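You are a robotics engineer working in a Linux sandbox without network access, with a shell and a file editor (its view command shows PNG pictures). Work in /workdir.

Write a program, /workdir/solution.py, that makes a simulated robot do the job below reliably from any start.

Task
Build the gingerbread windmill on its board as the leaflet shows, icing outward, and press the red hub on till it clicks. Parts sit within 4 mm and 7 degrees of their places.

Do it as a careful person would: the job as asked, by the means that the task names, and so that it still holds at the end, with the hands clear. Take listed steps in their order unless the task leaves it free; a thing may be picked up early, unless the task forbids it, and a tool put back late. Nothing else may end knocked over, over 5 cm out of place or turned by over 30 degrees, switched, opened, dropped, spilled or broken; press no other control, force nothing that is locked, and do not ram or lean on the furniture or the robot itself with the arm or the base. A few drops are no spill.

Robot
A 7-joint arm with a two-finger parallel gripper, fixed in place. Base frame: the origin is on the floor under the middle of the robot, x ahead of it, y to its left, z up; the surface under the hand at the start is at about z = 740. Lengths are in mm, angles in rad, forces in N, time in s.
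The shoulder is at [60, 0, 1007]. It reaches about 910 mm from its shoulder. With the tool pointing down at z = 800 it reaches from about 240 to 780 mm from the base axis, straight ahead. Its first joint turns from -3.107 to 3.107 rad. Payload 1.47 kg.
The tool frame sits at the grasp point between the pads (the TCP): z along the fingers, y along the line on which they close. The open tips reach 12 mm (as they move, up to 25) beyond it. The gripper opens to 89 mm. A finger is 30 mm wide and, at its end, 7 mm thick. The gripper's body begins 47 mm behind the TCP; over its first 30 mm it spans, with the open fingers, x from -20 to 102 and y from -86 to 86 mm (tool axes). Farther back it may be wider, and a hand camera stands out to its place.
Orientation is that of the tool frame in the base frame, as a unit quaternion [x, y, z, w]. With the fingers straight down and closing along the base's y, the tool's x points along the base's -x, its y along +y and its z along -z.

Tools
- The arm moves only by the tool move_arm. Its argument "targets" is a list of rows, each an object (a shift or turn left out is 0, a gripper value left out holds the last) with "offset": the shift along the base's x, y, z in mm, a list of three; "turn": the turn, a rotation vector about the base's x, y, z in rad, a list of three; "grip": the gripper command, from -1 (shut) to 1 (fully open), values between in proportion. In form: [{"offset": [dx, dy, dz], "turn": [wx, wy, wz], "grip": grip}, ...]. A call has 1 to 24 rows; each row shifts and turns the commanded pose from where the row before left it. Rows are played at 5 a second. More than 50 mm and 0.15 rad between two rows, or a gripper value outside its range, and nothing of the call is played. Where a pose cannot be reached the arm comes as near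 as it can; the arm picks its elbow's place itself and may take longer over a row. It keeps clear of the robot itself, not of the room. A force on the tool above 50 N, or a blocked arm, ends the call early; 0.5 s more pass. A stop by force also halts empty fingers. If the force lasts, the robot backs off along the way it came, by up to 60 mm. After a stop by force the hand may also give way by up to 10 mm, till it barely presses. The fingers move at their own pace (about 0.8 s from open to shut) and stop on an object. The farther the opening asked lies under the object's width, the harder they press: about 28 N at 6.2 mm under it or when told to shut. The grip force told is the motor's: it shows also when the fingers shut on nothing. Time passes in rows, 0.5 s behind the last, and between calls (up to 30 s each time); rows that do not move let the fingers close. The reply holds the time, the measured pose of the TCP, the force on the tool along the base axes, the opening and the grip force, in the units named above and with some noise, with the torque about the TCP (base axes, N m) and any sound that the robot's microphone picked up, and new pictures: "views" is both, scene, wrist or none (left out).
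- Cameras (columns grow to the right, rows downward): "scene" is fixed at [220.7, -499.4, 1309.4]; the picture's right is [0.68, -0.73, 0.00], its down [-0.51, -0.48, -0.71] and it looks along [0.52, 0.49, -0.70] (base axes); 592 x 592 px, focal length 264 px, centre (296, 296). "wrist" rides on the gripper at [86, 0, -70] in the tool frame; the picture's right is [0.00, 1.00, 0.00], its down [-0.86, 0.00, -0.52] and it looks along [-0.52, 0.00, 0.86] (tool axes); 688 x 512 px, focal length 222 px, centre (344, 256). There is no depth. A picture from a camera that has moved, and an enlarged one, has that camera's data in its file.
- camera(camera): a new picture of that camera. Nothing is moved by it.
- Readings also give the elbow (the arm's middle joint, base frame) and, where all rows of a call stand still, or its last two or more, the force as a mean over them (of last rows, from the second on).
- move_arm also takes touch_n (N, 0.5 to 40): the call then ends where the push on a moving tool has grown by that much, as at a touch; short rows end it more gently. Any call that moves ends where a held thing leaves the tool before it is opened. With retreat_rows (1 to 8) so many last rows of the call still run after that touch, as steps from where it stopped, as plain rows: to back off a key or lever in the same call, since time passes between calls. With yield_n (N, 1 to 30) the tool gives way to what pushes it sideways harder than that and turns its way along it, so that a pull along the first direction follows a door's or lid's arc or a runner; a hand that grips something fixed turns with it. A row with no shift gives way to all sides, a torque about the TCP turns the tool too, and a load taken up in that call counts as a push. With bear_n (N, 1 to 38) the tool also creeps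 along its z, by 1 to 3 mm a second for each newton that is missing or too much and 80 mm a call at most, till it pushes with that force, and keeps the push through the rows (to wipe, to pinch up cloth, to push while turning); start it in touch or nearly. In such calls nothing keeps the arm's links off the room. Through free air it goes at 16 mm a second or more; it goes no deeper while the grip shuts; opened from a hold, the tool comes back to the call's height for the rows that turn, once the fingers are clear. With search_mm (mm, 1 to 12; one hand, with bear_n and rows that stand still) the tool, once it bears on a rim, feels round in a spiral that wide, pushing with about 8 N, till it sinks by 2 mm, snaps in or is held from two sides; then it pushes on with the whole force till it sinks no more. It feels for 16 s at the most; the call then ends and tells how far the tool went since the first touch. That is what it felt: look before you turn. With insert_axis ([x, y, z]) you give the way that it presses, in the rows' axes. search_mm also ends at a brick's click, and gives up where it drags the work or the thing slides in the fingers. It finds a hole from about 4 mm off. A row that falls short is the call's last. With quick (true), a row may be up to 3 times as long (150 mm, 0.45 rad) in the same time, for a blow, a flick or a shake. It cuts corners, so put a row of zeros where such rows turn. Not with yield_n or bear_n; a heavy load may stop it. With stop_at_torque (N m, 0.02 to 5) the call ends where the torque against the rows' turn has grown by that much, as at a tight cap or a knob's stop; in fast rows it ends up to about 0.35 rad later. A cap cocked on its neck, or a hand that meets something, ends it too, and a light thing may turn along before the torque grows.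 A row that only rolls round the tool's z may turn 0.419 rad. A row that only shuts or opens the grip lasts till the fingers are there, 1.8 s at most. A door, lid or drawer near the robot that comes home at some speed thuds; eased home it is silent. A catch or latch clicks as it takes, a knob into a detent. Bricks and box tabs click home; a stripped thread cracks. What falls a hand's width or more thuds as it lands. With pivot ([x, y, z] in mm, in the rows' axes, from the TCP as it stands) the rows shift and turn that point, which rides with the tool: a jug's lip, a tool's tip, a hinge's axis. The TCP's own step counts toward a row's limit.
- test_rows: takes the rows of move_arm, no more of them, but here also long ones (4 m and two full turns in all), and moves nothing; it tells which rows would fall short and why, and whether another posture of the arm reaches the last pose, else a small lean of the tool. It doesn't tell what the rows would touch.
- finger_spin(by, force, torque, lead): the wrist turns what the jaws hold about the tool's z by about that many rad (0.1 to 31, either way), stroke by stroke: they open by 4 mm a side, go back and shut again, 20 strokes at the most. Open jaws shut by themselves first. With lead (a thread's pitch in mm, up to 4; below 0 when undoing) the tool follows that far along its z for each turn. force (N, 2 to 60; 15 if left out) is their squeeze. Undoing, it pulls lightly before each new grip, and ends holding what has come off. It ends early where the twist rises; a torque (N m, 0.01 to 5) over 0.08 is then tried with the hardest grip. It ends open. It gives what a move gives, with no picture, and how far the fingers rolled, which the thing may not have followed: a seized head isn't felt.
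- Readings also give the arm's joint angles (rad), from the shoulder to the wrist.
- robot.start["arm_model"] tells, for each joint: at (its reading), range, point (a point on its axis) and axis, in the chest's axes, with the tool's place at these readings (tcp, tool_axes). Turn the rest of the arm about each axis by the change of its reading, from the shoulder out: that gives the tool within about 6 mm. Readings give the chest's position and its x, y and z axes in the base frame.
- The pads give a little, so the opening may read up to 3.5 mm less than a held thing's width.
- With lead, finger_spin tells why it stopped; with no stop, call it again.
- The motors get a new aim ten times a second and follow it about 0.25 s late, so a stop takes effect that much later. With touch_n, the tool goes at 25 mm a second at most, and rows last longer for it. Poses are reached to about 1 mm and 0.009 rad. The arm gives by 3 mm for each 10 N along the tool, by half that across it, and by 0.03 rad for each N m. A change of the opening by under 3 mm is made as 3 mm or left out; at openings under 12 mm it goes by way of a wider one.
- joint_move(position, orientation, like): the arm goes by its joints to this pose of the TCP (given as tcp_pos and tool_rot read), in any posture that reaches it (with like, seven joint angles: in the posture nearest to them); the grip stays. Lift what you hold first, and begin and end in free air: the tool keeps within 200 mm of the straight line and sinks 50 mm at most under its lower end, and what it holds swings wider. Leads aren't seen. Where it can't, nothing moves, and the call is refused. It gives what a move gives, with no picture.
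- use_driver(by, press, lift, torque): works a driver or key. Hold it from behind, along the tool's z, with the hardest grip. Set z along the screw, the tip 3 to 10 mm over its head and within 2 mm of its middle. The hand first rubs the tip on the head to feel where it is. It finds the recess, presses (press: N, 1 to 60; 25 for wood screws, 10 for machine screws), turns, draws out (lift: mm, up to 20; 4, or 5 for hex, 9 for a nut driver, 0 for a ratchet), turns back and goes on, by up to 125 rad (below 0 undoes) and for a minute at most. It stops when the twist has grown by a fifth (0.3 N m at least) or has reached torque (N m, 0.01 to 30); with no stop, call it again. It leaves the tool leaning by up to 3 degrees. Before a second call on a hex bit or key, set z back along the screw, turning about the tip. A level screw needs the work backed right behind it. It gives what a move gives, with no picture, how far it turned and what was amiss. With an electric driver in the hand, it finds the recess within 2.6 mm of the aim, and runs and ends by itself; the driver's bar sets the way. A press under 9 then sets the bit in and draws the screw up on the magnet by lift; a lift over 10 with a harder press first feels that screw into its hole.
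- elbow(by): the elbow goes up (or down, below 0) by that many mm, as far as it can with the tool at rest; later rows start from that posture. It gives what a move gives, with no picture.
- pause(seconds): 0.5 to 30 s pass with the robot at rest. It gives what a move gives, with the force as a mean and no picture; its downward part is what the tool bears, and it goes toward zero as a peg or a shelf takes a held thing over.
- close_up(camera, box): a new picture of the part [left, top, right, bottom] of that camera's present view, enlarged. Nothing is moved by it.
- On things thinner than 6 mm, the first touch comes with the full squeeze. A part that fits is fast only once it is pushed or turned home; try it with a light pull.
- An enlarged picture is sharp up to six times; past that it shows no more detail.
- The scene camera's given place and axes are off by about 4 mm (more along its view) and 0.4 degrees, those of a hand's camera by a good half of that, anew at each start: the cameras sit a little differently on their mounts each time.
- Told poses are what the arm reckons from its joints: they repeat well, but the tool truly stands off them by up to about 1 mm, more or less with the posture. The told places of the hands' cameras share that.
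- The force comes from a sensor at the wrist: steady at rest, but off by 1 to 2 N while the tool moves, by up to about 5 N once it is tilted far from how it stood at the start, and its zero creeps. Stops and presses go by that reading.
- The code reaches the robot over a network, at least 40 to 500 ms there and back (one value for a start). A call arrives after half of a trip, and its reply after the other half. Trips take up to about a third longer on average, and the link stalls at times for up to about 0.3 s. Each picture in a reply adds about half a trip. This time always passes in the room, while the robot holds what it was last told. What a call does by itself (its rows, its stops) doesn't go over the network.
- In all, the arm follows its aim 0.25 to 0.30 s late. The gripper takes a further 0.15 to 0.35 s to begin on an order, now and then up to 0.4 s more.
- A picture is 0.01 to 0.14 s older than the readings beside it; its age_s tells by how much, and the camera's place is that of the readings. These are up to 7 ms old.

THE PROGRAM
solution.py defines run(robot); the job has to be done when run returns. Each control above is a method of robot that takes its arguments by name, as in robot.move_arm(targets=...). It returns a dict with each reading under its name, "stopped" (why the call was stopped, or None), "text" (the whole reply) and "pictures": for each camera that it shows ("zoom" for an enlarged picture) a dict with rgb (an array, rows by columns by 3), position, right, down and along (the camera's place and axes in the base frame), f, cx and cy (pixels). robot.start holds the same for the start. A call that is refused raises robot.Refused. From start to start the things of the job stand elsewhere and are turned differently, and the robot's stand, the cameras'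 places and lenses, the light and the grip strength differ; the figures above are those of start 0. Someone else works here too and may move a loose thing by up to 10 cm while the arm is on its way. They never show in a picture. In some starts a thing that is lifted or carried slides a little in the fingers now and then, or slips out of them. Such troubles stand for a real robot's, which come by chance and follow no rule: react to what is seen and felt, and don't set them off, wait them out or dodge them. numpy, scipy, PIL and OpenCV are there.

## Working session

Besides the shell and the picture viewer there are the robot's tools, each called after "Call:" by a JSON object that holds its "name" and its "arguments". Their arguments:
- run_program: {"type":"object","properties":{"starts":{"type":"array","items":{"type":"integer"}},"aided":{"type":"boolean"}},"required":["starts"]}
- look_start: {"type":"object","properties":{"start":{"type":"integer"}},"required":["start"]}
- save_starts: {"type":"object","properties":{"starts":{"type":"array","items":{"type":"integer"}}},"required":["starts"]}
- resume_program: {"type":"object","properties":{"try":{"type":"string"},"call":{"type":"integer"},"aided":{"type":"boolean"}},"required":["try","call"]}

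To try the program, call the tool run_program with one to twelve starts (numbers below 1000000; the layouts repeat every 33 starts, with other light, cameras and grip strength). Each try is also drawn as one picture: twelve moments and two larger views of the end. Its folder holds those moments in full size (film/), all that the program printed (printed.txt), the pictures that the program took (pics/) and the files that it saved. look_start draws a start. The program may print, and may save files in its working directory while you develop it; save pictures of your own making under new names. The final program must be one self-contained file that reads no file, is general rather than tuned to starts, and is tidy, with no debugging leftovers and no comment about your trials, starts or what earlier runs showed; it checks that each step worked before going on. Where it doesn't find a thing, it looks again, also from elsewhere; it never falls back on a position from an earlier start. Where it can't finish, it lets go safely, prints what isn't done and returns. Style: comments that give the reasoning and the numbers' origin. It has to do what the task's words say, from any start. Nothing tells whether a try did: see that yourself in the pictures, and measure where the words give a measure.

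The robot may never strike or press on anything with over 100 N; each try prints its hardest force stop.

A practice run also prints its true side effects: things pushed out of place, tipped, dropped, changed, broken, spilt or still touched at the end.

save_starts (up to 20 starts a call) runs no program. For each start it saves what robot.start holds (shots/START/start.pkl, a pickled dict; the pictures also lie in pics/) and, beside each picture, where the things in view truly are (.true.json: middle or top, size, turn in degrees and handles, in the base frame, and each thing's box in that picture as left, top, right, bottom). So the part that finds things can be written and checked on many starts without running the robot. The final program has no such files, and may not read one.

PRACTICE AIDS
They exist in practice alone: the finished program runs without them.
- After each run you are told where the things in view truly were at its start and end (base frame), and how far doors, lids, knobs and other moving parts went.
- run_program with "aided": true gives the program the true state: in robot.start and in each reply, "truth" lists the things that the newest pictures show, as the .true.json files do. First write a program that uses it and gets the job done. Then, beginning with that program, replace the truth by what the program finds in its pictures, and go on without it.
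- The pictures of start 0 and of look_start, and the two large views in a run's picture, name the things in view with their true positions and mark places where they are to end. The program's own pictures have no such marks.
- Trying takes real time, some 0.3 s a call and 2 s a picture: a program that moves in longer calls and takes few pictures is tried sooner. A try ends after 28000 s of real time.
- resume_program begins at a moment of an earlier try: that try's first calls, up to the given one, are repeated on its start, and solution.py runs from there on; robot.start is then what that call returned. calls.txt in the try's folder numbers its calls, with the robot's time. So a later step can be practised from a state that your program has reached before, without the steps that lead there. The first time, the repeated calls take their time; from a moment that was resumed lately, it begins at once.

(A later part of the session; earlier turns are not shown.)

```bash
cd /workdir; cat src/g_rig.py src/h_find.py
```

```text
# ---------------------------------------------------------- moving and seeing

TABLE = 740         # height of the table's top, as given


class Trouble(Exception):
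    """A step has not worked out; the message says how."""


class Dropped(Trouble):
    """The part has left the fingers."""


def spread(shift, turn):
    """Six spreads, from those of the shift (mm) and of the turn (degrees)."""
    return np.r_[np.broadcast_to(shift, 3), np.broadcast_to(turn, 3) * DEG]


class Rig:
    """The robot, with what it knows of the things round it."""

    def __init__(self, robot):
        self.robot, self.arm = robot, Arm(robot.start)
        self.wrist, self.scene = (Camera(name, robot.start["pictures"][name]) for name in ("wrist", "scene"))
        self.things = []        # all that stands on the table or is held
        self.held, self.held_opening, self.sounds = None, None, []
        self.hold = Body("hold", None, np.eye(4), HAND)     # sits between the pads and carries the held part
        self.read(robot.start)

    def read(self, reply):
        self.tool = pose(reply["tcp_pos"], Rotation.from_quat(reply["tool_rot"]).as_rotvec())
        self.q, self.opening, self.grip = np.array(reply["joint angles"]), reply["opening"], reply["finger_force"]
        self.stopped = reply["stopped"]
        self.settled = False
        self.sounds += [reply["heard"]] if reply.get("heard") else []
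        # Jaws that have lost their part shut farther, or, if they held it lightly, press no more.
        if self.held and (self.opening < self.held_opening - 3 or self.grip < 0.3):
            raise Dropped(f"the {self.let_go().name} slipped out of the fingers")

    def let_go(self):
        part, self.held = self.held, None
        part.place, part.parent = part.at(self.tool), None
        return part

    # Keeping clear

    def cloud(self, but=(), near=None, within=400):
        """Surface points of the things that stand about."""
        clouds = [np.zeros((0, 3))]
        for thing in self.things:
            if thing not in but and thing is not self.held:
                clouds.append(apply(thing.at(), thing.solid.cloud))
        points = np.vstack(clouds)
        return points if near is None else points[np.linalg.norm(points - near, axis=1) < within]

    def hand_room(self, tool, opening, cloud, load=None, enough=25):
        """The room (counted up to `enough`) round the hand and its load, to a cloud and to the table."""
        places, halves = hand_boxes(round(opening))
        if load is not None:
            solid, place = load
            places = np.r_[places, [place @ pose(solid.middle)]]
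            halves = np.r_[halves, [(solid.high - solid.low) / 2]]
        extent = np.einsum("kij,kj->ki", np.abs(places[:, :3, :3]), halves) + enough
        points = apply(inv(tool), cloud)
        points = points[np.all((points > (places[:, :3, 3] - extent).min(0))
                               & (points < (places[:, :3, 3] + extent).max(0)), 1)]
        placed = tool @ places
        lowest = np.min(placed[:, 2, 3] - np.sum(np.abs(placed[:, 2, :3]) * halves, 1))
        # Only the fingers are known to a millimetre; all else has to keep 4 mm more.
        return min(enough, lowest - TABLE, box_distance(places[:4], halves[:4], points),
                   box_distance(places[4:], halves[4:], points) - 4)

    def arm_room(self, q, cloud):
        """The same for the links from the elbow to the flange, which are some 60 mm in radius."""
        chain = self.arm.chain(q)[:, 1:]
        line = np.linspace(chain[:, :-1], chain[:, 1:], 8).reshape(-1, 3)
        cloud = cloud[cloud[:, 2] > line[:, 2].min() - 100]
        nearest = cKDTree(cloud).query(line)[0].min() if len(cloud) else np.inf
        return min(nearest, line[:, 2].min() - TABLE) - 60

    def load(self):
        return self.held and (self.held.solid, self.held.at(np.eye(4)))

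    def free(self, tools, margin):
        cloud = self.cloud()
        return all(self.hand_room(T, self.opening, cloud, self.load(), margin + 1) >= margin for T in tools)

    # Moving

    def glide(self, *legs, **options):
        """Go along straight legs (goal, mm a row). Tells whether nothing stopped the tool."""
        rows, at = [], self.tool
        for goal, pace in legs:
            shift, turn = goal[:3, 3] - at[:3, 3], turn_of(goal @ inv(at))
            count = int(np.ceil(max(np.linalg.norm(shift) / pace, np.linalg.norm(turn) / min(0.12, pace / 150), 1e-3)))
            rows += [dict(offset=(shift / count).tolist(), turn=(turn / count).tolist())] * count
            at = goal
        for first in range(0, len(rows), 24):
            self.read(self.robot.move_arm(targets=rows[first:first + 24], **options))
            if self.stopped:
                return False
        return True

    def jaws(self, opening):
        """The opening follows the command in proportion, from 0 to 89 mm."""
        self.read(self.robot.move_arm(targets=[dict(grip=float(np.clip(opening / 44.5 - 1, -1, 1)))]))

    def perches(self, tool, q, cloud):
        """A chain of poses (with postures) that leads up and away from the things, by free straight steps."""
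        def room(T):
            return self.hand_room(T, self.opening, cloud, self.load(), 40)

        chain = [(tool, q)]
        while len(chain) < 8:
            tool, q = chain[-1]
            inward, margin = unit((self.arm.shoulder - tool[:3, 3]) * (1, 1, 0)), min(room(tool) - 1, 8)
            ways = unit([EZ, EZ + inward, EZ - inward, EZ + np.cross(EZ, inward), EZ - np.cross(EZ, inward),
                         inward + EZ / 4, EZ + 0.4 * inward, EZ - 0.4 * inward, -tool[:3, 2]])
            goals = np.array([shifted(tool, way * 45) for way in ways])
            postures, reached = self.arm.follow(goals, np.tile(q, (len(goals), 1)))
            reached &= np.abs(postures - q).max(1) < 0.7
            worth = np.array([room(T) for T in goals]) + 25 * ways[:, 2] - 10 * self.arm.strain(postures)
            for k in np.argsort(-worth):
                if reached[k] and all(room(between(tool, goals[k], share)) >= margin for share in (0.2, 0.45, 0.7, 1)):
                    chain.append((goals[k], postures[k]))
                    break
            else:
                break
        return chain

    def swing_is_free(self, a, b, cloud):
        """Joints that turn evenly from a to b must keep 25 mm all round; the model is good to 6 mm."""
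        q = np.linspace(a, b, 2 + int(np.abs(b - a).max() / 0.05))
        tools = self.arm.forward(q)[0]
        return all(self.hand_room(T, self.opening, cloud, self.load(), 30) > 25
                   for T in tools[np.argsort(tools[:, 2, 3])]) and self.arm_room(q, cloud) > 25

    def travel(self, goal, q):
        """Go to a pose and posture: out of the near things in lines, over by the joints, in again in lines."""
        cloud = self.cloud()[::3]
        starts, ends = self.perches(self.tool, self.q, cloud), self.perches(goal, q, cloud)
        pairs = sorted(itertools.product(range(len(starts)), range(len(ends))), key=sum)
        for detour, (i, j) in itertools.product((False, True), pairs):
            a, b = starts[i][1], ends[j][1]
            stops = [a, self.arm.drawn_in(a), self.arm.drawn_in(b), b] if detour else [a, b]
            if all(self.swing_is_free(*leg, cloud) for leg in zip(stops, stops[1:])):
                break
        else:
            raise Trouble("there is no free way for the arm")
        self.follow(starts[1:i + 1])
        for stop in stops[1:-1]:
            self.swing(self.arm.forward(stop[None])[0][0], stop)
        self.swing(*ends[j])
        self.follow(ends[:j][::-1])

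    def follow(self, perches):
        if not self.glide(*[(tool, 25) for tool, _ in perches]):
            raise Trouble(f"the arm was stopped on its way ({self.stopped})")

    def swing(self, goal, q, depth=0):
        """A move by the joints; one that strays far from the straight line is made in halves."""
        tools = self.arm.forward(np.linspace(self.q, q, 9))[0][:, :3, 3]
        stray = np.linalg.norm(tools - np.linspace(tools[0], tools[-1], 9), axis=1).max()
        try:
            if stray > 160 or tools[:, 2].min() < min(tools[0, 2], tools[-1, 2]) - 35:
                raise self.robot.Refused("too wide a swing")
            self.read(self.robot.joint_move(position=goal[:3, 3].tolist(), like=q.tolist(),
                                            orientation=Rotation.from_matrix(goal[:3, :3]).as_quat().tolist()))
        except self.robot.Refused as refusal:
            if depth == 3:
                raise Trouble(f"the arm cannot make a move ({refusal})")
            half = (self.q + q) / 2
            self.swing(self.arm.forward(half[None])[0][0], half, depth + 1)
            self.swing(goal, q, depth + 1)
        if self.stopped:
            raise Trouble(f"the arm was stopped on its way ({self.stopped})")

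    def visit(self, tools, margin=30):
        """Go to the best of some free poses; earlier ones are preferred. Tells whether there was one."""
        tools = np.array(tools)
        q, strain = self.arm.postures(tools)
        cost = strain + 0.03 * np.arange(len(q)) + 0.05 * np.abs(q - self.q).max(1)
        for k in np.argsort(cost)[:np.isfinite(cost).sum()]:
            if self.free([tools[k]], margin) and self.arm_room(q[[k]], self.cloud()) > 30:
                self.travel(tools[k], q[k])
                return True
        return False

    # Seeing

    def aimed(self, point, bearing, slope, distance):
        """The tool's pose that has the camera look at a point along a bearing, `slope` off straight down."""
        sight = level(bearing) * np.sin(slope) - EZ * np.cos(slope)
        return frame(point - sight * distance, level(bearing - np.pi / 2), sight) @ inv(MOUNT)

    def picture(self, points=None, camera=None):
        """A picture, enlarged (six times at most) to as much as holds the given points."""
        if not self.settled:        # the arm creeps on for a moment after a move
            self.read(self.robot.pause(seconds=0.5))
        self.settled, camera = True, camera or self.wrist
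        size = camera.size
        if points is not None:
            p = apply(inv(camera.at(self.tool)), points)
            pixels = np.clip(p[:, :2] / np.maximum(p[:, 2:], 10) * camera.f + size / 2, 0, size)
            half = size * np.clip(np.max((np.ptp(pixels, axis=0) + 20) / size), 1 / 6, 1) / 2
            middle = np.clip((pixels.min(0) + pixels.max(0)) / 2, half, size - half)
        if points is None or half[0] > 0.45 * size[0]:
            picture = self.robot.camera(camera=camera.name)["pictures"][camera.name]
        else:
            box = np.r_[middle - half, middle + half].tolist()
            picture = self.robot.close_up(camera=camera.name, box=box)["pictures"]["zoom"]
        return self.view(picture, camera, self.tool, self.q)

    def view(self, picture, camera, tool, q):
        robot = [Body("hand", hand_solid(round(self.opening), camera is self.scene), np.eye(4), HAND)]
        if camera is self.scene:
            robot.append(Body("arm", self.arm.solid(q), np.eye(4)))
        return View(picture, camera, tool, robot)

    def shown(self, tool, q):
        """The area of the held part, in pixels, that the scene camera would see with the arm in this posture."""
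        view = self.view(self.robot.start["pictures"]["scene"], self.scene, tool, q)
        return np.sum(view.render([self.held] + [t for t in self.hiding(view) if t is not self.held])[1] == 0)

    def hiding(self, view):
        return self.things + view.robot

    def fit(self, views, seen, free, **options):
        return Fit(views, seen, free, self.hiding, **options)

# ------------------------------------------------------------ finding things

def feature(view, name):
    """For each pixel, 0 to 1: a stuff's colour, or a local contrast that no colour cast changes."""
    logs = np.log(cv2.GaussianBlur(view.rgb, (0, 0), 0.7) + 6)
    light, patch = logs.mean(-1), np.ones((11, 11), np.uint8)
    if name == "bluish":
        blue = logs[..., 2] - logs[..., 0]
        return np.clip((cv2.morphologyEx(blue, cv2.MORPH_TOPHAT, patch) - 0.05) / 0.15, 0, 1) * (
            blue > np.median(blue))
    dark = np.clip((cv2.morphologyEx(light, cv2.MORPH_BLACKHAT, patch) - 0.05) / 0.3, 0, 1)
    if name == "dark":
        return dark
    if name == "print":
        paper = likeness(cv2.dilate(view.rgb, patch), STUFFS.index("paper"))
        return paper * np.minimum(8 * cv2.blur(dark, (21, 21)), 1)
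    alike = likeness(cv2.GaussianBlur(view.rgb, (0, 0), 0.7), STUFFS.index(name))
    if name == "sack":      # marzipan is yellower (0.15 on this scale) than the trays' wood (0.07)
        return alike * np.clip((logs @ np.float32([-1, 2, -1]) - 0.08) / 0.05, 0, 1)
    return alike


class Chart:
    """What some views show, laid onto level planes, but for what known bodies hide."""

    def __init__(self, views, known, centre, reach, cell):
        self.views, self.cell = views, cell
        steps = np.arange(-reach, reach + 1, cell)
        self.grid = np.stack(np.meshgrid(centre[0] + steps, centre[1] + steps, [0.0]), -1)[:, :, 0]
        self.clear = [np.float32(view.render(known(view))[1] < 0) for view in views]
        self.features, self.layers = {}, {}

    def layer(self, name, z):
        if name not in self.features:
            self.features[name] = [np.float32(feature(view, name)) for view in self.views]
        if (name, z) not in self.layers:
            total, weight = 0, 0
            for view, image, clear in zip(self.views, self.features[name], self.clear):
                pixels, depth = view.project(self.grid + EZ * z)
                blur = max(0.5, 0.5 * self.cell * view.f / np.median(np.abs(depth)))
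                both = view.sample(cv2.GaussianBlur(np.dstack([image * clear, clear]), (0, 0), blur), pixels)
                both *= view.inside(pixels, depth)[..., None]
                total, weight = total + both[..., 0], weight + both[..., 1]
            self.layers[name, z] = np.float32(total / np.maximum(weight, 0.5))
        return self.layers[name, z]

    def search(self, marks, floor, turns, count=1, apart=60):
        """The level poses on a floor at which marks (feature, points, weight) fit best, with their scores."""
        size = int(max(np.linalg.norm(points[:, :2], axis=1).max() for _, points, _ in marks) / self.cell) + 2
        best, best_yaw = np.full((2,) + self.grid.shape[:2], -np.inf)
        for yaw in np.arange(turns) * 2 * np.pi / turns:
            kernels = collections.defaultdict(lambda: np.zeros((2 * size + 1,) * 2, np.float32))
            for name, points, weight in marks:
                x, y, z = np.round(apply(pose(turn=EZ * yaw), points) / self.cell / (1, 1, 3)).astype(int).T
                for height in np.unique(z):
                    here = z == height
                    np.add.at(kernels[name, floor + 3 * self.cell * height], (y[here] + size, x[here] + size),
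                              weight / len(points))
            score = sum(cv2.filter2D(self.layer(*key), -1, kernel, borderType=cv2.BORDER_CONSTANT)
                        for key, kernel in kernels.items())
            best_yaw[score > best] = yaw
            best = np.maximum(best, score)
        found = []
        for _ in range(count):
            at = np.unravel_index(best.argmax(), best.shape)
            found.append((best[at], pose(self.grid[at] + EZ * floor, EZ * best_yaw[at])))
            best[np.linalg.norm(self.grid - self.grid[at], axis=-1) < apart] = -np.inf
        return found


def patch(x, y, z=0, step=8):
    """Points all over a level rectangle."""
    return np.array(list(itertools.product(*(np.linspace(a, b, 1 + int((b - a) / step)) for a, b in (x, y)), [z])))


def rim(x, y, z=0):
    """Points round a level rectangle of these half sizes."""
    return np.vstack([patch((-x, x), (s * y, s * y), z, 4) for s in (1, -1)]
                     + [patch((s * x, s * x), (-y, y), z, 4) for s in (1, -1)])


def board_marks():
    """Blue rails on blank icing, inside a dark rim."""
    rails = SOLIDS["board"].cloud[SOLIDS["board"].cloud[:, 2] > 4][::4]
    icing = patch((-135, 135), (-95, 95))
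    blank = icing[cKDTree(rails).query(icing)[0] > 14]
    return [("bluish", rails, 1), ("bluish", blank, -1), ("dark", rim(149, 109), 0.7), ("dark", blank, -0.7)]


def rack_pose(packing, kind):
    height, pitch = RESTING.get(kind, (0, 0))
    return pose((*packing[kind], height), EX * pitch)


def tray_marks(packing):
    """Wood with the biscuits standing on it, and no wood round it."""
    biscuits = np.vstack([apply(rack_pose(packing, kind), SOLIDS[kind].cloud[::12])
                          for kind in ("wall", "gable", "roof")])
    biscuits = biscuits[biscuits[:, 2] < 80]
    other_way = biscuits * (-1, -1, 1)
    return [("wood", patch((-135, 135), (-146, 146), step=15), 1), ("wood", rim(160, 171), -1),
            ("bread", biscuits, 1), ("bread", other_way, -0.5)]


def leaflet_marks():
    """The lower part of a printed sheet, with bare table before it and beside it."""
    sheet = patch((-195, 195), (10, 100), step=15)
    sheet[:, 2] = sheet[:, 1] * 257 / 140
    beside = np.vstack([patch((s * 235, s * 235), (0, 50)) for s in (1, -1)])
    beside[:, 2] = beside[:, 1] * 257 / 140
    return [("print", sheet, 1), ("print", patch((-195, 195), (-45, -25), step=15), -0.7), ("print", beside, -0.3)]


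def sack_marks():
    return [("sack", patch((-6, 6), (-6, 6), 16, 3), 1), ("sack", rim(27, 27, 16), -1)]
```

```bash
cd /workdir; cat src/i_grasp.py src/j_survey.py src/k_seats.py
```

```text
# ------------------------------------------------------- choosing the grasps

# pose: the tool in the part's frame; width: of the part between the pads; depth: how far the tips pass its top.
Grasp = collections.namedtuple("Grasp", "cost pose width depth")
# A way to take a part or to set it down: the part's pose, and the shift that frees it from its rack or seat.
Berth = collections.namedtuple("Berth", "cost pose out tag", defaults=[None])
Stance = collections.namedtuple("Stance", "cost berth q")
Plan = collections.namedtuple("Plan", "cost grasp pick drop")

PLAY = 10           # the jaws stand this much wider than the part when they come and go
STANDOFF = 12       # free way left before a part or a seat, for the last look
ACROSS = pose(turn=EZ * np.pi / 2)


def pinches(solid, contact, width, plane, tilts, depths, step):
    """Grasps that close along y of `plane`, on `contact` points that lie in its x and z.

    The tool comes from above, tilted within that plane. A grasp is better the more of the contact
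    the pads cover, the shorter the lever of the part's weight, and the more upright the tool.
    """
    found = []
    palm = [a[-6:] for a in hand_boxes(round(width))]
    for tilt, side in itertools.product(tilts, (1, -1)):
        base = plane @ pose(turn=EY * tilt * DEG) @ frame((0, 0, 0), side * EX, -EZ)
        across, _, along = apply(inv(base), contact).T
        body = apply(inv(base), solid.cloud[::2])
        for x, depth in itertools.product(np.arange(-90, 91, step), depths):
            strip = np.abs(across - x) < 14
            if not strip.any():
                continue
            tip = along[strip].min() + depth
            tcp = np.array([x, 0, tip - reach_of_tips(width)])
            covered = strip & (along < tip - 1)
            if covered.any() and box_distance(*palm, body - tcp) > 5:
                lever = np.linalg.norm((contact[covered].mean(0) - contact.mean(0))[:2])
                off_centre = across[covered].mean() - x
                # The camera sees the part's foot better when the tilt brings the camera down.
                cost = (0.5 * (tilt / 45) ** 2 + 0.3 * (lever / 50) ** 2 + 0.3 * (off_centre / 10) ** 2
                        + 0.004 * max(-side * tilt, 0))
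                top = body[np.abs(body[:, 0] - x) < 20, 2].min()
                found.append((covered.sum(), cost, base @ pose(tcp), tip - top))
    most = max(f[0] for f in found)
    return sorted((Grasp(cost + 1.5 * (1 - n / most) ** 2, T, width, depth) for n, cost, T, depth in found
                   if n > 0.18 * most), key=lambda g: g.cost)


def face_points(solid):
    """Points all over the middle plane of a biscuit."""
    loops = [np.float32(loop[:, [0, 2]]) for loop in next(f for f in solid.faces if f[1][1] < -0.99)[0]]
    grid = patch(*np.c_[solid.low, solid.high][[0, 2]], step=2)[:, :2]
    return np.array([(x, 0, z) for x, z in grid if sum(cv2.pointPolygonTest(p, (x, z), False) > 0 for p in loops) == 1])


@functools.lru_cache(maxsize=None)
def grasps_of(kind):
    """Biscuits are taken by their faces, round parts across their axis."""
    if kind == "hub ends":
        disc = patch((-12, 12), (-12, 12), step=1.5)[:, [0, 2, 1]]
        disc = disc[np.linalg.norm(disc, axis=1) < 11] - 8 * EY
        return pinches(SOLIDS["hub"], disc, 16, pose(-8 * EY), [0], (9, 10), 30)
    solid = SOLIDS[kind]
    if kind == "sack":
        return pinches(solid, np.linspace(3 * EZ, 20 * EZ, 18), 28, FLAT, (0, 20, 35, 50, 60), (11, 15, 19), 10)
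    if kind in ("axle", "hub", "stick"):
        ends, width, depths = dict(axle=((-COLLAR, 0), 24, (8, 13)), hub=((-15, 0), 24, (9, 14)),
                                   stick=((-50, 50), 16, (3.5, 5, 8)))[kind]
        return pinches(solid, np.linspace(*ends, 30)[:, None] * EY, width, ACROSS, range(-40, 41, 10), depths,
                       15 if kind == "stick" else 3)
    return pinches(solid, face_points(solid), 2 * HALF, FLAT, range(-60, 61, 15), (14, 19, 24, 30), 10)


def backed(tool, grasp):
    """The tool drawn back along its fingers till they are clear of the part."""
    return tool @ pose(-EZ * (grasp.depth + STANDOFF))


class End:
    """One end of a carry. Tells how well each grasp serves there, and keeps what it has worked out."""

    def __init__(self, rig, berths, but):
        self.rig, self.berths, self.reachable, self.best = rig, berths, {}, {}
        cloud = rig.cloud(but)
        distance = np.linalg.norm(cloud - berths[0].pose[:3, 3], axis=1)
        self.coarse = cloud[::4]
        self.near = np.vstack([cloud[distance < 130], self.coarse[(distance[::4] >= 130) & (distance[::4] < 400)]])

    def reach(self, grasps):
        """Find the berths at which the arm can come, go and free the part, the easiest first."""
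        grasps, arm = [g for g in grasps if id(g) not in self.reachable], self.rig.arm
        pairs = list(itertools.product(grasps, self.berths))
        if not pairs:
            return
        tools = np.array([berth.pose @ grasp.pose for grasp, berth in pairs])
        q, cost = arm.postures(tools)
        for others in ([backed(T, grasp) for T, (grasp, _) in zip(tools, pairs)],
                       [shifted(T, berth.out) for T, (_, berth) in zip(tools, pairs)]):
            alive = np.flatnonzero(np.isfinite(cost))
            if len(alive):
                there, reached = arm.follow(np.array(others)[alive], q[alive])
                steady = reached & (np.abs(there - q[alive]).max(1) < 1)
                cost[alive] = np.where(steady, np.maximum(cost[alive], arm.strain(there)), np.inf)
        found = [Stance(c + berth.cost, berth, posture) for c, (_, berth), posture in zip(cost, pairs, q)]
        for k, grasp in enumerate(grasps):
            self.reachable[id(grasp)] = sorted(found[k * len(self.berths):][:len(self.berths)], key=lambda s: s.cost)

    def least(self, grasp):
        return self.reachable[id(grasp)][0].cost

    def stance(self, grasp):
        """The cheapest stance once tight places are paid for; it costs infinity if there is none."""
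        if id(grasp) not in self.best:
            best = Stance(np.inf, None, None)
            for stance in self.reachable[id(grasp)]:
                if stance.cost >= best.cost:
                    break
                room = self.room(grasp, stance.berth)
                cost = stance.cost + 0.8 * (1 - room / 6) ** 2
                if room >= 0.7 and cost < best.cost and self.rig.arm_room(stance.q[None], self.coarse) > 20:
                    best = stance._replace(cost=cost)
            self.best[id(grasp)] = best
        return self.best[id(grasp)]

    def room(self, grasp, berth):
        tool, gape, room = berth.pose @ grasp.pose, grasp.width + PLAY, 6
        for T, opening in ([(tool, gape), (tool, grasp.width)]
                           + [(between(tool, backed(tool, grasp), s), gape) for s in (0.5, 1)]
                           + [(shifted(tool, berth.out * s), grasp.width) for s in (0.3, 0.6, 1)]):
            room = self.rig.hand_room(T, opening, self.near, enough=room)
            if room < 0.7:
                break
        return room


def plan(grasps, pick, drop):
    """The cheapest grasp that serves at both ends; the plan costs infinity if there is none."""
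    best = Plan(np.inf, None, None, None)
    for first in range(0, len(grasps), 12):
        # Savings of under 0.3 are not worth a longer search.
        batch = [g for g in grasps[first:first + 12] if g.cost < best.cost - 0.3]
        pick.reach(batch)
        drop.reach(batch)
        for grasp in batch:
            if grasp.cost + pick.least(grasp) + drop.least(grasp) < best.cost:
                if grasp.cost + pick.least(grasp) + drop.stance(grasp).cost < best.cost:
                    here, there = pick.stance(grasp), drop.stance(grasp)
                    best = min(best, Plan(grasp.cost + here.cost + there.cost, grasp, here, there), key=lambda p: p.cost)
    return best

# -------------------------------------------------------- surveying the table

BOARD_TOP, TRAY_TOP = TABLE + 14, TABLE + 8


class Survey:
    """Finds the board, the trays with their parts, the leaflet and the sacks."""

    def __init__(self, rig):
        self.rig, self.views = rig, []
        self.board, self.leaflet, self.trays, self.parts = None, None, [], []

    def sweep(self, bearings, radius):
        """Look down from 500 mm, which is above all that stands on the table."""
        rig = self.rig
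        for bearing in np.array(bearings) * DEG:
            spot = rig.arm.shoulder * (1, 1, 0) + level(bearing) * radius + EZ * TABLE
            if rig.visit([rig.aimed(spot, bearing, -slope * DEG, 500) for slope in (6, 12, 18, 24)]):
                self.views.append(rig.picture())

    def begin(self):
        rig = self.rig
        rig.jaws(89)
        rig.glide((shifted(rig.tool, EZ * max(1, TABLE + 370 - rig.tool[2, 3])), 45))
        for bearings, radius in (((-35, 25, 85), 400), ((115, 55, -5, -65), 480), ((-50, 10, 70), 300)):
            self.sweep(bearings, radius)
            rig.things = []
            if self.find_board() and self.find_trays() and self.find_leaflet():
                break
        if not self.trays:
            raise Trouble("the board and the two trays were not found")
        self.parts += self.find_sacks(2)
        side = rig.picture(apply(self.board.at(), self.board.solid.corners), rig.scene)
        self.balance([side], self.board)
        self.calibrate()
        rig.fit([side], [self.board], {rig.scene: spread((4, 4, 6), 0.4)})

    def chart(self, cell):
        return Chart(self.views, self.rig.hiding, self.board.at()[:3, 3], 750, cell)

    def balance(self, views, board):
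        """The board's icing tells the colour of the light; the tints are given for icing at a grey of 185."""
        icing = np.vstack([view.rgb[view.render([board] + view.robot)[2] == STUFFS.index("icing")] for view in views])
        if len(icing) > 500:
            cast = np.float32(np.median(icing, 0) / 185)
            views[0].mount.white = views[0].mount.white * cast
            for view in views:
                view.rgb /= cast

    def find_board(self):
        rig = self.rig
        chart = Chart(self.views, rig.hiding, rig.arm.shoulder, 900, 6)
        for _, place in chart.search(board_marks(), BOARD_TOP, 120, 2):
            board = Body("board", SOLIDS["board"], place)
            self.balance(self.views, board)
            if rig.fit(self.views, [board], {board: spread((5, 5, 1), (0, 0, 2))}).support[board] > 0.4:
                self.board = board
                rig.things.append(board)
                return True
        return False

    def find_trays(self):
        """The two trays look much alike, so they are told apart as a pair."""
        rig, chart = self.rig, self.chart(8)
        found = [chart.search(tray_marks(packing), TRAY_TOP, 72, 2, 250) for packing in PACKING]
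        pair = max((p for p in itertools.product(*found) if gap(p[0][1], p[1][1])[0] > 250),
                   key=lambda p: p[0][0] + p[1][0])
        if min(score for score, _ in pair) < 0.9:
            return False
        self.trays, self.parts = [], []
        for solid, packing, (_, place) in zip(TRAYS, PACKING, pair):
            tray = Body("tray", solid, place)
            self.trays.append(tray)
            self.parts += [Body(kind, SOLIDS[kind], rack_pose(packing, kind), tray) for kind in packing]
        rig.things += self.trays + self.parts
        self.fit_trays(spread((6, 6, 1), (0, 0, 2.5)))
        return True

    def fit_trays(self, doubt):
        for tray in self.trays:
            self.rig.fit(self.views, [thing for thing in self.rig.things if thing.rides_on(tray)], {tray: doubt})

    def find_leaflet(self):
        rig, found = self.rig, []
        for score, place in self.chart(8).search(leaflet_marks(), TRAY_TOP, 72, 3, 150):
            if gap(place, self.board.at())[0] < 450:
                leaflet = Body("leaflet", LEAFLET, place)
                fit = rig.fit(self.views, [leaflet], {leaflet: spread((15, 10, 1), (0, 0, 3))})
                if fit.support[leaflet] > 0.45:
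                    found.append((score + fit.support[leaflet] * min(1, fit.length[leaflet] / 400), leaflet))
        if found:
            self.leaflet = max(found, key=lambda f: f[0])[1]
            rig.things.append(self.leaflet)
        return bool(found)

    def find_sacks(self, count):
        rig = self.rig
        chart = Chart(self.views, lambda view: [t for t in rig.hiding(view) if t not in self.trays],
                      self.board.at()[:3, 3], 750, 4)
        sacks = [Body("sack", SOLIDS["sack"], shifted(place, -4 * EZ))
                 for score, place in chart.search(sack_marks(), TABLE + 4, 1, count, 30) if score > 0.5]
        rig.things += sacks
        return sacks

    def calibrate(self):
        """The camera's true place on the hand: the bare board must lie still when seen from all sides."""
        rig, board, views = self.rig, self.board, []
        middle = board.at()[:3, 3]
        ahead = heading(middle - rig.arm.shoulder)
        for turn, slope in ((0, 5), (80, 35), (180, 30), (-80, 35), (0, 45)):
            if rig.visit([rig.aimed(middle, ahead + (turn + aside) * DEG, slope * DEG, distance)
                          for distance in (210, 260, 320) for aside in (0, 25, -25)]):
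                views.append(rig.picture())
        fit = rig.fit(views, [board], {board: spread((4, 4, 1.5), (0.1, 0.1, 1)), rig.wrist: spread(2.5, 0.25)}, passes=4)
        if len(views) < 3 or fit.support[board] < 0.5:
            raise Trouble("the board was not seen well enough to set up the camera")
        self.fit_trays(spread((3, 3, 0.5), (0, 0, 1)))

# ------------------------------------------------------- what the leaflet shows

# pose: of the part on the board (or on a tray); out: the shift that frees it; anchors: the parts that it goes onto.
Seat = collections.namedtuple("Seat", "name kind pose out anchors tray", defaults=[None])


def pair_of(kind, make, out, anchors=()):
    """The seats of a left and a right part; `make` gives the pose for the side's sign along the board's x."""
    return [Seat(f"{side} {kind}", kind, make(sign), out, [a.replace("*", side) for a in anchors])
            for side, sign in (("left", -1), ("right", 1))]


def roof_pose(sign):
    """A roof lies on the gables' 45 degree slopes, with its eave in their notches at (56.2, 98.2)."""
    return frame((sign * 56.2, 30, 98.2), sign * EY, (-sign, 0, 1)) @ pose(-HALF * EY)


WALLS, GABLES = ["left wall", "right wall"], ["front gable", "back gable"]
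STEPS = [
    pair_of("wall", lambda s: pose((34 * s, 30, 0), EZ * s * np.pi / 2), 7 * EZ),
    [Seat("front gable", "gable", pose((0, -6, 0)), 100 * EZ, WALLS),
     Seat("back gable", "gable", pose((0, 66, 0), EZ * np.pi), 100 * EZ, WALLS)],
    [Seat("axle", "axle", pose((0, -9.5, RIDGE)), -86 * EY, GABLES)],
    [Seat("sail", "sail", pose((0, -10.2 - COLLAR - HALF, RIDGE)), -(PIN - COLLAR) * EY, ["axle"])],
    [Seat("hub", "hub", pose((0, -10.5 - STUB, RIDGE)), -(PIN - STUB) * EY, ["axle"])],
    pair_of("roof", roof_pose, 8 * EZ, GABLES),
    [Seat("stick", "stick", pose((0, 30, 158.3)), 6 * EZ, GABLES)],
    pair_of("fork", lambda s: pose((108 * s, 45, 0)), 7 * EZ),
    pair_of("point", lambda s: pose((108 * s, 45, 0), EZ * np.pi / 2), 72 * EZ, ["* fork"]),
    pair_of("fence", lambda s: pose((103 * s, -75, 0)), 7 * EZ),
    pair_of("sack", lambda s: pose((30 * s, -82, 0)), 5 * EZ)]
SEATS = {seat.name: seat for step in STEPS for seat in step}


def twins(kind):
    """Turns after which a part looks the same (some of them, where it is round)."""
    flips = [np.eye(4), pose(turn=EZ * np.pi)]
    quarters = [pose(turn=EY * k * np.pi / 2) for k in range(4)]
    rolls = [pose(turn=EY * a * DEG) for a in (0, 20, -20, 40, -40)]
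    return dict(fork=flips, point=flips, fence=flips, axle=quarters, hub=rolls,
                sail=[a @ b for a in quarters for b in flips], stick=[a @ b for a in rolls[:3] for b in flips],
                sack=[pose(turn=EZ * a * DEG) for a in range(0, 360, 30)]).get(kind, flips[:1])


def releases(kind):
    """Where, seen from its seat, a part may be let go, and what that costs."""
    if kind == "roof":
        # A finger is under the roof, so it is set into the notches steeper and falls the last bit.
        return [(0.6 * (a / 20) ** 2, pose((0, HALF, 2 * HALF * np.sin(a * DEG)), EX * a * DEG) @ pose(-HALF * EY))
                for a in (4, 10, 15, 20, 25, 30, 36)]
    lifts = (0, 2, 4) if kind in ("stick", "point") else (0,)
    return [(0.08 * lift, pose(EZ * lift) @ twin) for lift in lifts for twin in twins(kind)]


@functools.lru_cache(maxsize=None)
def contacts(name, anchor):
    """The points of an anchor, in its own frame, that a seated part touches or nearly so."""
    seat, other = SEATS[name], SEATS[anchor]
    part = apply(inv(other.pose) @ seat.pose, SOLIDS[seat.kind].cloud)
    points = SOLIDS[other.kind].cloud
    return points[np.argsort(cKDTree(part).query(points)[0])[:40]]
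```

```bash
cd /workdir; cat src/l_job.py; cat devh.py mk.py s4.py
```

```text
# ------------------------------------------------------------------- the job

FIRM = spread((0.7, 0.3, 0.7), (0.4, 0.5, 0.4))     # how well a part's pose between the pads is known when taken
SLID = spread((5, 0.5, 5), (0.6, 7, 0.6))           # and should it have slid between them


class Job:
    def __init__(self, robot):
        self.rig = Rig(robot)
        self.survey = Survey(self.rig)
        self.built = {}         # the part in each filled seat

    @property
    def board(self):
        return self.survey.board

    def seat_pose(self, seat):
        """Where a seat is now: the parts have some play, and the seat goes with those that it lies on."""
        if not seat.anchors:
            return (seat.tray or self.board).at() @ seat.pose
        drawn = np.vstack([apply(SEATS[a].pose, contacts(seat.name, a)) for a in seat.anchors])
        real = np.vstack([apply(self.built[a].at(), contacts(seat.name, a)) for a in seat.anchors])
        turn = Rotation.align_vectors(real - real.mean(0), drawn - drawn.mean(0))[0]
        return pose(real.mean(0), turn.as_rotvec()) @ shifted(seat.pose, -drawn.mean(0))

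    def way_out(self, seat):
        return self.seat_pose(seat)[:3, :3] @ seat.pose[:3, :3].T @ unit(seat.out)

    def rests(self, kind):
        """Empty grooves of the trays, in which a part can wait to be taken in another way."""
        for tray, packing in zip(self.survey.trays, PACKING):
            for groove in set(packing) & set(GROOVES):
                spot, (half, height) = pose((*packing[groove], 0)), GROOVES[groove]
                if all(gap(part.at(self.rig.tool), tray.at() @ spot)[0] > 80 for part in self.survey.parts):
                    for way in (0, np.pi):
                        if kind == "hub":       # it lies on the edges of the two rails
                            place = pose(EZ * (height + np.sqrt(12 ** 2 - SLOT ** 2)), EZ * (way + np.pi / 2)) @ pose(8 * EY)
                            yield Seat("rack", kind, spot @ place, 3 * EZ, [], tray)
                        elif kind in GROOVES and GROOVES[kind][1] >= height and (kind != "sail" or half == 70):
                            yield Seat("rack", kind, spot @ pose(EZ * RESTING.get(kind, (0,))[0], EZ * way), height * EZ, [], tray)

    # Choosing what to do

    def pick_end(self, part, at=None):
        at = part.at() if at is None else at
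        turns = twins(part.name) if part.name in ("hub", "stick", "sack") else [np.eye(4)]
        return End(self.rig, [Berth(0, at @ turn, 30 * EZ) for turn in turns], [part])

    def drop_end(self, seat, part=None):
        at, out = self.seat_pose(seat), self.way_out(seat) * (np.linalg.norm(seat.out) + STANDOFF)
        offsets = [(0, twin) for twin in twins(seat.kind)] if seat.tray else releases(seat.kind)
        return End(self.rig, [Berth(cost, at @ offset, out, offset) for cost, offset in offsets], [part])

    def by_way_of_a_rest(self, part, pick, drop):
        """The first carry of two, with the cost of both."""
        first_grasps, options = grasps_of("hub ends" if part.name == "hub" else part.name), []
        middle = (pick.berths[0].pose + drop.berths[0].pose) / 2
        for rest in sorted(self.rests(part.name), key=lambda r: np.linalg.norm((self.seat_pose(r) - middle)[:3, 3])):
            second = plan(grasps_of(part.name), self.pick_end(part, self.seat_pose(rest)), drop)
            first = plan(first_grasps, pick, self.drop_end(rest, part)) if second.grasp else second
            options.append((first.cost + second.cost, part, rest, first))
            if options[-1][0] < 2.5:
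                break
        return min(options, key=lambda o: o[0], default=(np.inf,))

    def choose(self, seats):
        """The farther seat comes first, since the hand leans in from the robot's side; with it the part that
        leaves an easy second one."""
        seats = sorted(seats, key=lambda seat: -gap(self.seat_pose(seat), pose(self.rig.arm.shoulder))[0])
        kind = seats[0].kind
        parts = [p for p in self.survey.parts if p.name == kind and p not in self.built.values()]
        picks, drops = [self.pick_end(part) for part in parts], [self.drop_end(seat) for seat in seats]
        options = []
        for k, part in enumerate(parts):
            # The posts of the hub's cradle leave only its two ends to the fingers.
            if kind != "hub" or abs(part.at()[2, 3] - TRAY_TOP - RESTING["hub"][0]) > 2:
                first = plan(grasps_of(kind), picks[k], drops[0])
                second = plan(grasps_of(kind), picks[1 - k], drops[1]).cost if len(parts) == len(seats) == 2 else 0
                options.append((first.cost + min(second, 50), part, seats[0], first))
        if not any(np.isfinite(option[0]) for option in options):
            options = [self.by_way_of_a_rest(part, pick, drops[0]) for part, pick in zip(parts, picks)]
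        best = min(options, key=lambda o: o[0], default=(np.inf,))
        if not np.isfinite(best[0]):
            raise Trouble(f"the arm has no way to bring the {seats[0].name} to its place")
        return best[1:]

    # Taking a part

    def aim_at(self, part):
        """Fit a part, and the tray with the others on it, from above the grasp. Tells whether it was there."""
        rig, base = self.rig, part.parent
        view = rig.picture(apply(part.at(), part.solid.cloud) + np.random.default_rng(0).uniform(-50, 50, part.solid.cloud.shape))
        if base is None:
            return rig.fit([view], [part], {part: spread((4, 4, 0.7), (0.3, 0.3, 2))}).cover[part] > 0.5
        free = {base: spread((2, 2, 1), (0.1, 0.1, 0.4)), part: spread((0.7, 0.4, 0.2), (0.2, 0.1, 0.4))}
        return rig.fit([view], [t for t in rig.things if t.rides_on(base)], free).cover[part] > 0.5

    def take(self, part, grasp, stance):
        rig = self.rig
        part.place = part.place @ inv(part.at()) @ stance.berth.pose
        rig.jaws(grasp.width + PLAY)
        rig.travel(backed(part.at() @ grasp.pose, grasp), stance.q)
        if not self.aim_at(part):
            raise Trouble(f"the {part.name} is not where it was seen")
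        goal = part.at() @ grasp.pose
        rig.glide((goal @ pose(-EZ * (grasp.depth + 3)), 6))
        if not rig.glide((goal @ pose(-EZ * 4), 3), touch_n=4):
            raise Trouble(f"the fingers met something on their way to the {part.name}")
        rig.glide((goal, 2))
        # The pads centre and square the part; what is left of the miss lies in their plane.
        miss = twist(inv(rig.tool) @ goal) * (1, 0, 1, 0, 1, 0)
        # Marzipan gives by 1.2 mm a newton and keeps a dent from 7 N on, so a sack is squeezed by 3 mm only.
        rig.jaws(grasp.width - 3 if part.name == "sack" else 0)
        if not grasp.width - 4.5 < rig.opening < grasp.width + 1.5 or rig.grip < 0.6:
            raise Trouble(f"the jaws have missed the {part.name}")
        rig.hold.place = pose(EZ * (reach_of_tips(grasp.width) - 8))
        part.place, part.parent = inv(rig.hold.place) @ pose(miss[:3], miss[3:]) @ inv(grasp.pose), rig.hold
        rig.held, rig.held_opening = part, rig.opening
        if not rig.glide((shifted(rig.tool, stance.berth.out), 4), touch_n=8):
            raise Trouble(f"the {part.name} does not come out")

    # Setting it down

    def observe(self, seat, part, play=0.6):
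        """Fit a part, held or set down, and all round its seat. Tells whether the part was made out.

        Each camera shows the part and the seat in one picture, so the arm's own errors drop out.
        """
        rig, base = self.rig, seat.tray or self.board
        both = np.vstack([apply(at, part.solid.corners) for at in (part.at(rig.tool), self.seat_pose(seat))])
        area = np.vstack([both + way for way in np.r_[np.eye(3), -np.eye(3)] * 35])
        views = [rig.picture(area), rig.picture(area, rig.scene)]
        others = [t for t in rig.things if t.parent is base and t is not part]
        free = {base: spread((1.2, 1.2, 0.7), (0.1, 0.1, 0.3)), rig.scene: spread(1, 0.05)}
        if not seat.tray:
            anchors = [self.built[a] for a in seat.anchors]
            free.update({t: spread((play, play, 0.2), 0.7 * play) if t in anchors else spread(0.3, 0.25) for t in others})
        mover, likely, possible = (rig.hold, FIRM, SLID) if part is rig.held else (part, spread(1, 1), spread(4, 5))
        before = mover.place
        fit = rig.fit(views, [part, base] + others, {**free, mover: likely})
        # A pose farther off has to explain clearly more of the contour.
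        best, mover.place = mover.place, before
        for _ in range(3):
            wide = rig.fit(views, [part], {mover: possible}, passes=4)
            if wide.merit(part) < fit.merit(part) + 5 + 0.02 * fit.length[part]:
                break
            fit, best = wide, mover.place
        mover.place = best
        return fit.support[part] > 0.45

    def present(self, seat):
        """Hold the part up over its seat, turned so that the scene camera sees much of it, and fit it there."""
        rig, part = self.rig, self.rig.held
        over = shifted(rig.tool, self.seat_pose(seat)[:3, 3] - part.at(rig.tool)[:3, 3])
        tools = np.array([shifted(over, EZ * lift) @ pose(turn=over[2, :3] * turn * DEG)
                          for lift in (70, 130, 200) for turn in (0, 30, -30, 60, -60, 90, -90)])
        q, strain = rig.arm.postures(tools)
        shown = np.array([rig.shown(T, p) if np.isfinite(s) and rig.free([T], 25) else 0
                          for T, p, s in zip(tools, q, strain)])
        if not rig.visit(tools[[k for k in np.argsort(-shown) if shown[k] > 0.6 * shown.max()]], 25):
            raise Trouble(f"the {part.name} cannot be shown to the scene camera")
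        return self.observe(seat, part)

    def advance(self, goal, way, start):
        """Bring the held part along a way to a goal, from `start` mm before it. Tells how far it falls short.

        A push from above is borne by the board; one from the side tips the house at some 2 N.
        """
        rig, part = self.rig, self.rig.held
        touch, end = (3, -1) if way[2] > 0.5 else (1.5, 0.3)
        ahead = part.solid.cloud @ goal[:3, :3].T @ way
        tip = part.solid.cloud[ahead < ahead.min() + 1].mean(0)
        stages, stalled = [*np.linspace(start, 2, 2 + int(start / 20)), end], np.inf
        while stages:
            # The arm leaves small turns undone, so each stage steers the part's leading end and not the tool.
            miss = apply(goal, tip) + way * stages[0] - apply(part.at(rig.tool), tip)
            through = rig.glide((shifted(rig.tool, miss), 1.5 if stages[1:] else 0.7), touch_n=touch)
            left = (apply(part.at(rig.tool), tip) - apply(goal, tip)) @ way
            if through:
                stages.pop(0)
            elif left < 1.5 or left > stalled - 1:
                break
            else:
                stalled = left
        return left

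    def put(self, seat, grasp, stance):
        rig, part, sure = self.rig, self.rig.held, True
        for _ in range(5):
            if not sure:
                self.present(seat)
                grasp = grasp._replace(pose=inv(part.at(np.eye(4))))
                drop = self.drop_end(seat, part)
                drop.reach([grasp])
                stance = drop.stance(grasp)
                if stance.berth is None:
                    raise Trouble(f"the {part.name} sits too badly in the fingers")
            rig.travel(shifted(stance.berth.pose, stance.berth.out) @ grasp.pose, stance.q)
            seen = self.observe(seat, part)
            slid = np.linalg.norm(apply(part.at(grasp.pose), part.solid.corners) - part.solid.corners, axis=1).max()
            sure = seen and slid < 5
            if sure:
                goal, way = self.seat_pose(seat) @ stance.berth.tag, self.way_out(seat)
                depth = np.linalg.norm(seat.out)
                before = shifted(goal, way * (depth + 6)) @ inv(part.at(np.eye(4)))
                rig.glide((before, 3))
                if self.advance(goal, way, depth + 2) < 2:
                    return self.release(seat, grasp)
                rig.glide((shifted(before, way * (STANDOFF - 6)), 3))
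                sure = False
        raise Trouble(f"the {seat.name} does not go into its place")

    def release(self, seat, grasp):
        rig, base = self.rig, seat.tray or self.board
        part = rig.let_go()
        rig.jaws(grasp.width + PLAY)
        rig.glide((backed(rig.tool, grasp), 5))
        part.place, part.parent = inv(base.at()) @ self.seat_pose(seat), base
        if not self.observe(seat, part):
            raise Trouble(f"the {seat.name} is not seen where it was set down")
        if not seat.tray:
            self.built[seat.name] = part

    def press_hub(self):
        """The house stands loose and tips at some 2 N, so the jaws pinch hub and front gable together instead.

        The tips stop 1 mm above the axle, where the front finger still has 5 mm of the hub's face.
        """
        rig = self.rig
        axle, hub, gable = (self.built[name] for name in ("axle", "hub", "front gable"))
        seat = SEATS["hub"]._replace(anchors=["axle", "sail"] + GABLES)

        def astride(height, side):
            front, back = apply(hub.at(), -16 * EY), apply(gable.at(), (0, HALF, RIDGE))
            ends = apply(inv(axle.at()), [front, back])[:, 1]
            across = np.cross(axle.at()[:3, 1], EZ) * side
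            return frame(apply(axle.at(), EY * ends.mean()) + EZ * (height + reach_of_tips(54)), across, -EZ)

        for _ in range(3):
            if "snap" in " ".join(rig.sounds):
                return
            rig.jaws(56 + PLAY)
            if not rig.visit([astride(45, side) for side in (1, -1)], margin=3):
                raise Trouble("the arm cannot get over the hub")
            side = min((1, -1), key=lambda s: gap(rig.tool, astride(45, s))[1])
            self.observe(seat, hub)
            rig.glide((astride(36, side), 4))
            if rig.glide((astride(6, side), 3), touch_n=3):
                rig.jaws(0)
            rig.jaws(56 + PLAY)
            rig.glide((astride(45, side), 5))
            self.observe(seat, hub, play=1.2)
        raise Trouble("the hub has not clicked")

    def build(self, steps=STEPS):
        for step in steps:
            while seats := [seat for seat in step if seat.name not in self.built]:
                part, seat, way = self.choose(seats)
                self.take(part, way.grasp, way.pick)
                self.put(seat, way.grasp, way.drop)
            if step[0].kind == "hub":
                self.press_hub()

# ======== development harness (not part of the final program)
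import pickle, time, base64, traceback, re, zlib
from PIL import Image
np.set_printoptions(precision=2, suppress=True, linewidth=200)
DEV = dict(n=0, fits=0, t=0, save=True)

class Spy:
    def __init__(s, robot): s.r = robot; s.start = robot.start; s.Refused = robot.Refused
    def __getattr__(s, name):
        f = getattr(s.r, name)
        def call(**k):
            r = f(**k); DEV['n'] += 1; DEV['t'] = r.get('t', DEV['t']); DEV['last'] = r
            txt = [l for l in r['text'].split('\n') if not re.match(r'(t|tcp_pos|tool_rot|ft_force|torque|opening|finger_force|joint angles|elbow|chest \w+):', l)]
            extra = set(r) - {'t', 'tcp_pos', 'tool_rot', 'ft_force', 'torque', 'opening', 'finger_force', 'joint angles', 'elbow', 'chest position', 'chest axes', 'stopped', 'text', 'pictures', 'mean force', 'truth', 'taken', "joints allow a turn about the tool's z of"}
            extra = {k for k in extra if 'times' not in k and 'stopped in' not in k}
            if extra: print('   #%d %s keys' % (DEV['n'], name), {k: r[k] for k in extra})
            if DEV.get('text'): print('   #%d %s t %.1f' % (DEV['n'], name, DEV['t']), [l for l in txt if not re.match('mean force|joints allow', l)])
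            if 'ft_force' in r and name not in ('close_up', 'camera'):
                F = np.array(r['ft_force'])
                odd = [l for l in txt if re.search('sound|click|thud|crack|short|stop|left|slid', l, re.I)]
                if r['stopped'] or odd or np.linalg.norm(F) > 3 or DEV.get('all'):
                    print('   #%d %s F' % (DEV['n'], name), F, 'open %.1f' % r['opening'], ' | '.join(odd or [str(r['stopped'])]).replace('the force on the tool changed by as much as was asked', 'TOUCH@').split('@')[0][:150])
            return r
        return call

def overlay(fit, vi):
    v = fit.views[vi]; im = np.clip(v.rgb, 0, 255).astype(np.uint8).copy()
    for p in fit.probes:
        if p.view is v and hasattr(p, 'trust'):
            for px, t, c in zip(p.pixels, p.trust, p.contour):
                cv2.circle(im, tuple(np.round(px * 8).astype(int)), 6, ((0, 255, 0) if c else (0, 255, 255)) if t > .15 else (255, 0, 255), -1, cv2.LINE_AA, 3)
    return im

_fit = Rig.fit
def fit_(self, views, seen, free, **o):
    was = {b: b.place for b in free}; t = time.process_time()
    DEV['fits'] += 1
    save = DEV['save'] and not (len(seen) == 1 and len(views) == 2 and o.get('passes') == 4)
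    if save: keep_fit('fit%03d.pkl' % DEV['fits'], self, views, seen, free)
    f = _fit(self, views, seen, free, **o)
    d = lambda b: ' '.join('%.1f' % x for x in twist(inv(was[b]) @ b.place) * [1, 1, 1, 57.3, 57.3, 57.3])
    main = set(free) | {seen[0]}
    big = lambda b: np.abs(twist(inv(was[b]) @ b.place) * [1, 1, 1, 57.3, 57.3, 57.3]).max() > .9
    print('  fit%d #%d' % (DEV['fits'], DEV['n']), '; '.join('%s[%s]' % (b.name, d(b)) for b in free if big(b) or b.name == 'hold' or b is seen[0]), '| sup', ' '.join('%s %.2f/%d c%.2f' % (b.name, f.support[b], f.length[b], f.cover[b]) for b in seen[:2]), '%.1fs' % (time.process_time() - t))
    if save and views: Image.fromarray(np.hstack([np.pad(overlay(f, k), ((0, 592 - views[k].size[1]), (0, 0), (0, 0))) for k in range(len(views))[-3:]])).save('fit%03d.jpg' % DEV['fits'], quality=88)
    return f
Rig.fit = fit_

def solid_key(s):
    for k, v in list(SOLIDS.items()) + [('tray0', TRAYS[0]), ('tray1', TRAYS[1]), ('leaflet', LEAFLET)]:
        if v is s: return k

def keep_fit(name, rig, views, seen, free):
    B = list(dict.fromkeys(rig.things + list(seen) + list(free) + [rig.hold, rig.wrist, rig.scene]))
    ix = lambda b: b if b is None or b is HAND else B.index(b)
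    pickle.dump(dict(bodies=[(b.name, solid_key(b.solid), b.place, ix(b.parent)) for b in B], things=[ix(b) for b in rig.things], seen=[ix(b) for b in seen], free={ix(b): s for b, s in free.items()},
                     views=[(cv2.imencode('.jpg', np.clip(v.rgb * .7, 0, 255).astype(np.uint8), [1, 97, cv2.IMWRITE_JPEG_SAMPLING_FACTOR, cv2.IMWRITE_JPEG_SAMPLING_FACTOR_444])[1], v.f, v.centre, ix(v.mount), v.tool, [(b.solid.faces, b.parent) for b in v.robot]) for v in views]), open(name, 'wb'))

def dump(job):
    rig = job.rig; ix = lambda b: None if b is None else rig.things.index(b)
    sv = job.survey
    return dict(n=DEV['n'], start={k: v for k, v in DEV['start'].items() if k in ('arm_model', 'chest position', 'chest axes')},
                cams={c.name: (c.f, c.size, c.place, c.white) for c in (rig.wrist, rig.scene)},
                things=[(b.name, solid_key(b.solid), b.place, ix(b.parent)) for b in rig.things], board=ix(sv.board), leaflet=ix(sv.leaflet),
                trays=[ix(b) for b in sv.trays], parts=[ix(b) for b in sv.parts], built={k: ix(b) for k, b in job.built.items()}, sounds=rig.sounds)

def restore(robot, S):
    st = dict(robot.start); st.update(S['start']); st['pictures'] = {n: dict(f=c[0], cx=c[1][0] / 2, cy=c[1][1] / 2, rgb=np.zeros((c[1][1], c[1][0], 3), np.uint8), position=EX, right=EX, along=EZ) for n, c in S['cams'].items()}
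    robot.start = DEV['start'] = st; job = Job(robot); rig = job.rig; sv = job.survey; DEV['n'] = S['n']
    so = dict(SOLIDS, tray0=TRAYS[0], tray1=TRAYS[1], leaflet=LEAFLET)
    T = rig.things = [Body(n, so[k], p) for n, k, p, _ in S['things']]
    for b, (_, _, _, par) in zip(T, S['things']): b.parent = None if par is None else T[par]
    for c in (rig.wrist, rig.scene): c.place, c.white = S['cams'][c.name][2:]
    sv.board, sv.leaflet = T[S['board']], None if S['leaflet'] is None else T[S['leaflet']]
    sv.trays, sv.parts, job.built = [T[i] for i in S['trays']], [T[i] for i in S['parts']], {k: T[i] for k, i in S['built'].items()}
    rig.sounds = S.get('sounds', ['snap'] if 'left roof' in job.built else [])
    return job

def wrap(cls, name, say):
    f = getattr(cls, name)
    def g(self, *a, **k):
        msg = say(self, *a, **k)
        if msg: print(msg)
        return f(self, *a, **k)
    setattr(cls, name, g)

def at_choose(job, seats):
    if job.rig.held is None:
        job.rig.read(job.rig.robot.pause(seconds=0.5)); job.rig.settled = True
        pickle.dump(dump(job), open('state_%d.pkl' % DEV['n'], 'wb'))
    return '== %s at call %d t %.0f' % (seats[0].name if len(seats) == 1 else seats[0].kind, DEV['n'], DEV['t'])
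wrap(Job, 'choose', at_choose)
tl = lambda T: np.degrees(np.arccos(np.clip(-T[2, 2], -1, 1)))
wrap(Job, 'take', lambda j, part, g, s, *a: ' take %s g %.2f at %s depth %.0f cost %.2f tilt %.0f q %s' % (part.name, g.cost, g.pose[:3, 3], g.depth, s.cost, tl(s.berth.pose @ g.pose), s.q))
wrap(Job, 'put', lambda j, seat, g, s, *a: ' put %s cost %.2f tilt %.0f q %s' % (seat.name, s.cost, tl(s.berth.pose @ g.pose), s.q))

wrap(Job, 'present', lambda j, seat: ' PRESENT')
_adv = Job.advance
def adv(j, *a):
    left = _adv(j, *a); print('   left %.1f open %.1f' % (left, j.rig.opening)); return left
Job.advance = adv
def report(job):
    out = []
    for n, p in job.built.items():
        d = inv(SEATS[n].pose) @ p.place
        out.append('%s %s %.0f' % (n, (SEATS[n].pose[:3, :3] @ (apply(d, p.solid.middle) - p.solid.middle)).round(1), gap(d, np.eye(4))[1] / DEG))
    print('BUILT', '; '.join(out).replace('  ', ' '))
_run = globals().get('run')
def run(robot):
    robot = Spy(robot); DEV['start'] = robot.start
    try:
        if STATE: job = restore(robot, pickle.loads(zlib.decompress(base64.b64decode(STATE))))
        else: job = Job(robot)
        DEV['job'] = job
        script(job)
    except Exception:
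        try: job.rig.picture(); job.rig.picture(apply(job.board.at(), job.board.solid.corners * 2), job.rig.scene); job.rig.picture(None, job.rig.scene)
        except Exception: pass
        print('\n'.join(l for l in traceback.format_exc().split('\n') if '~~' not in l and '^^' not in l)[-500:])
    report(job)
    print('END call', DEV['n'], 't', DEV['t'])
# mk.py script.py [state.pkl] : build a development solution.py
import sys,glob,base64,zlib
s=''.join(open(f).read() for f in sorted(glob.glob('/workdir/src/[a-w]_*.py')))
st=base64.b64encode(zlib.compress(open(sys.argv[2],'rb').read())).decode() if len(sys.argv)>2 else ''
open('/workdir/solution.py','w').write(s+open('/workdir/devh.py').read()+'\nSTATE = %r\n'%st+open(sys.argv[1]).read())
def script(job):
    if not STATE: job.survey.begin()
    job.build()
```

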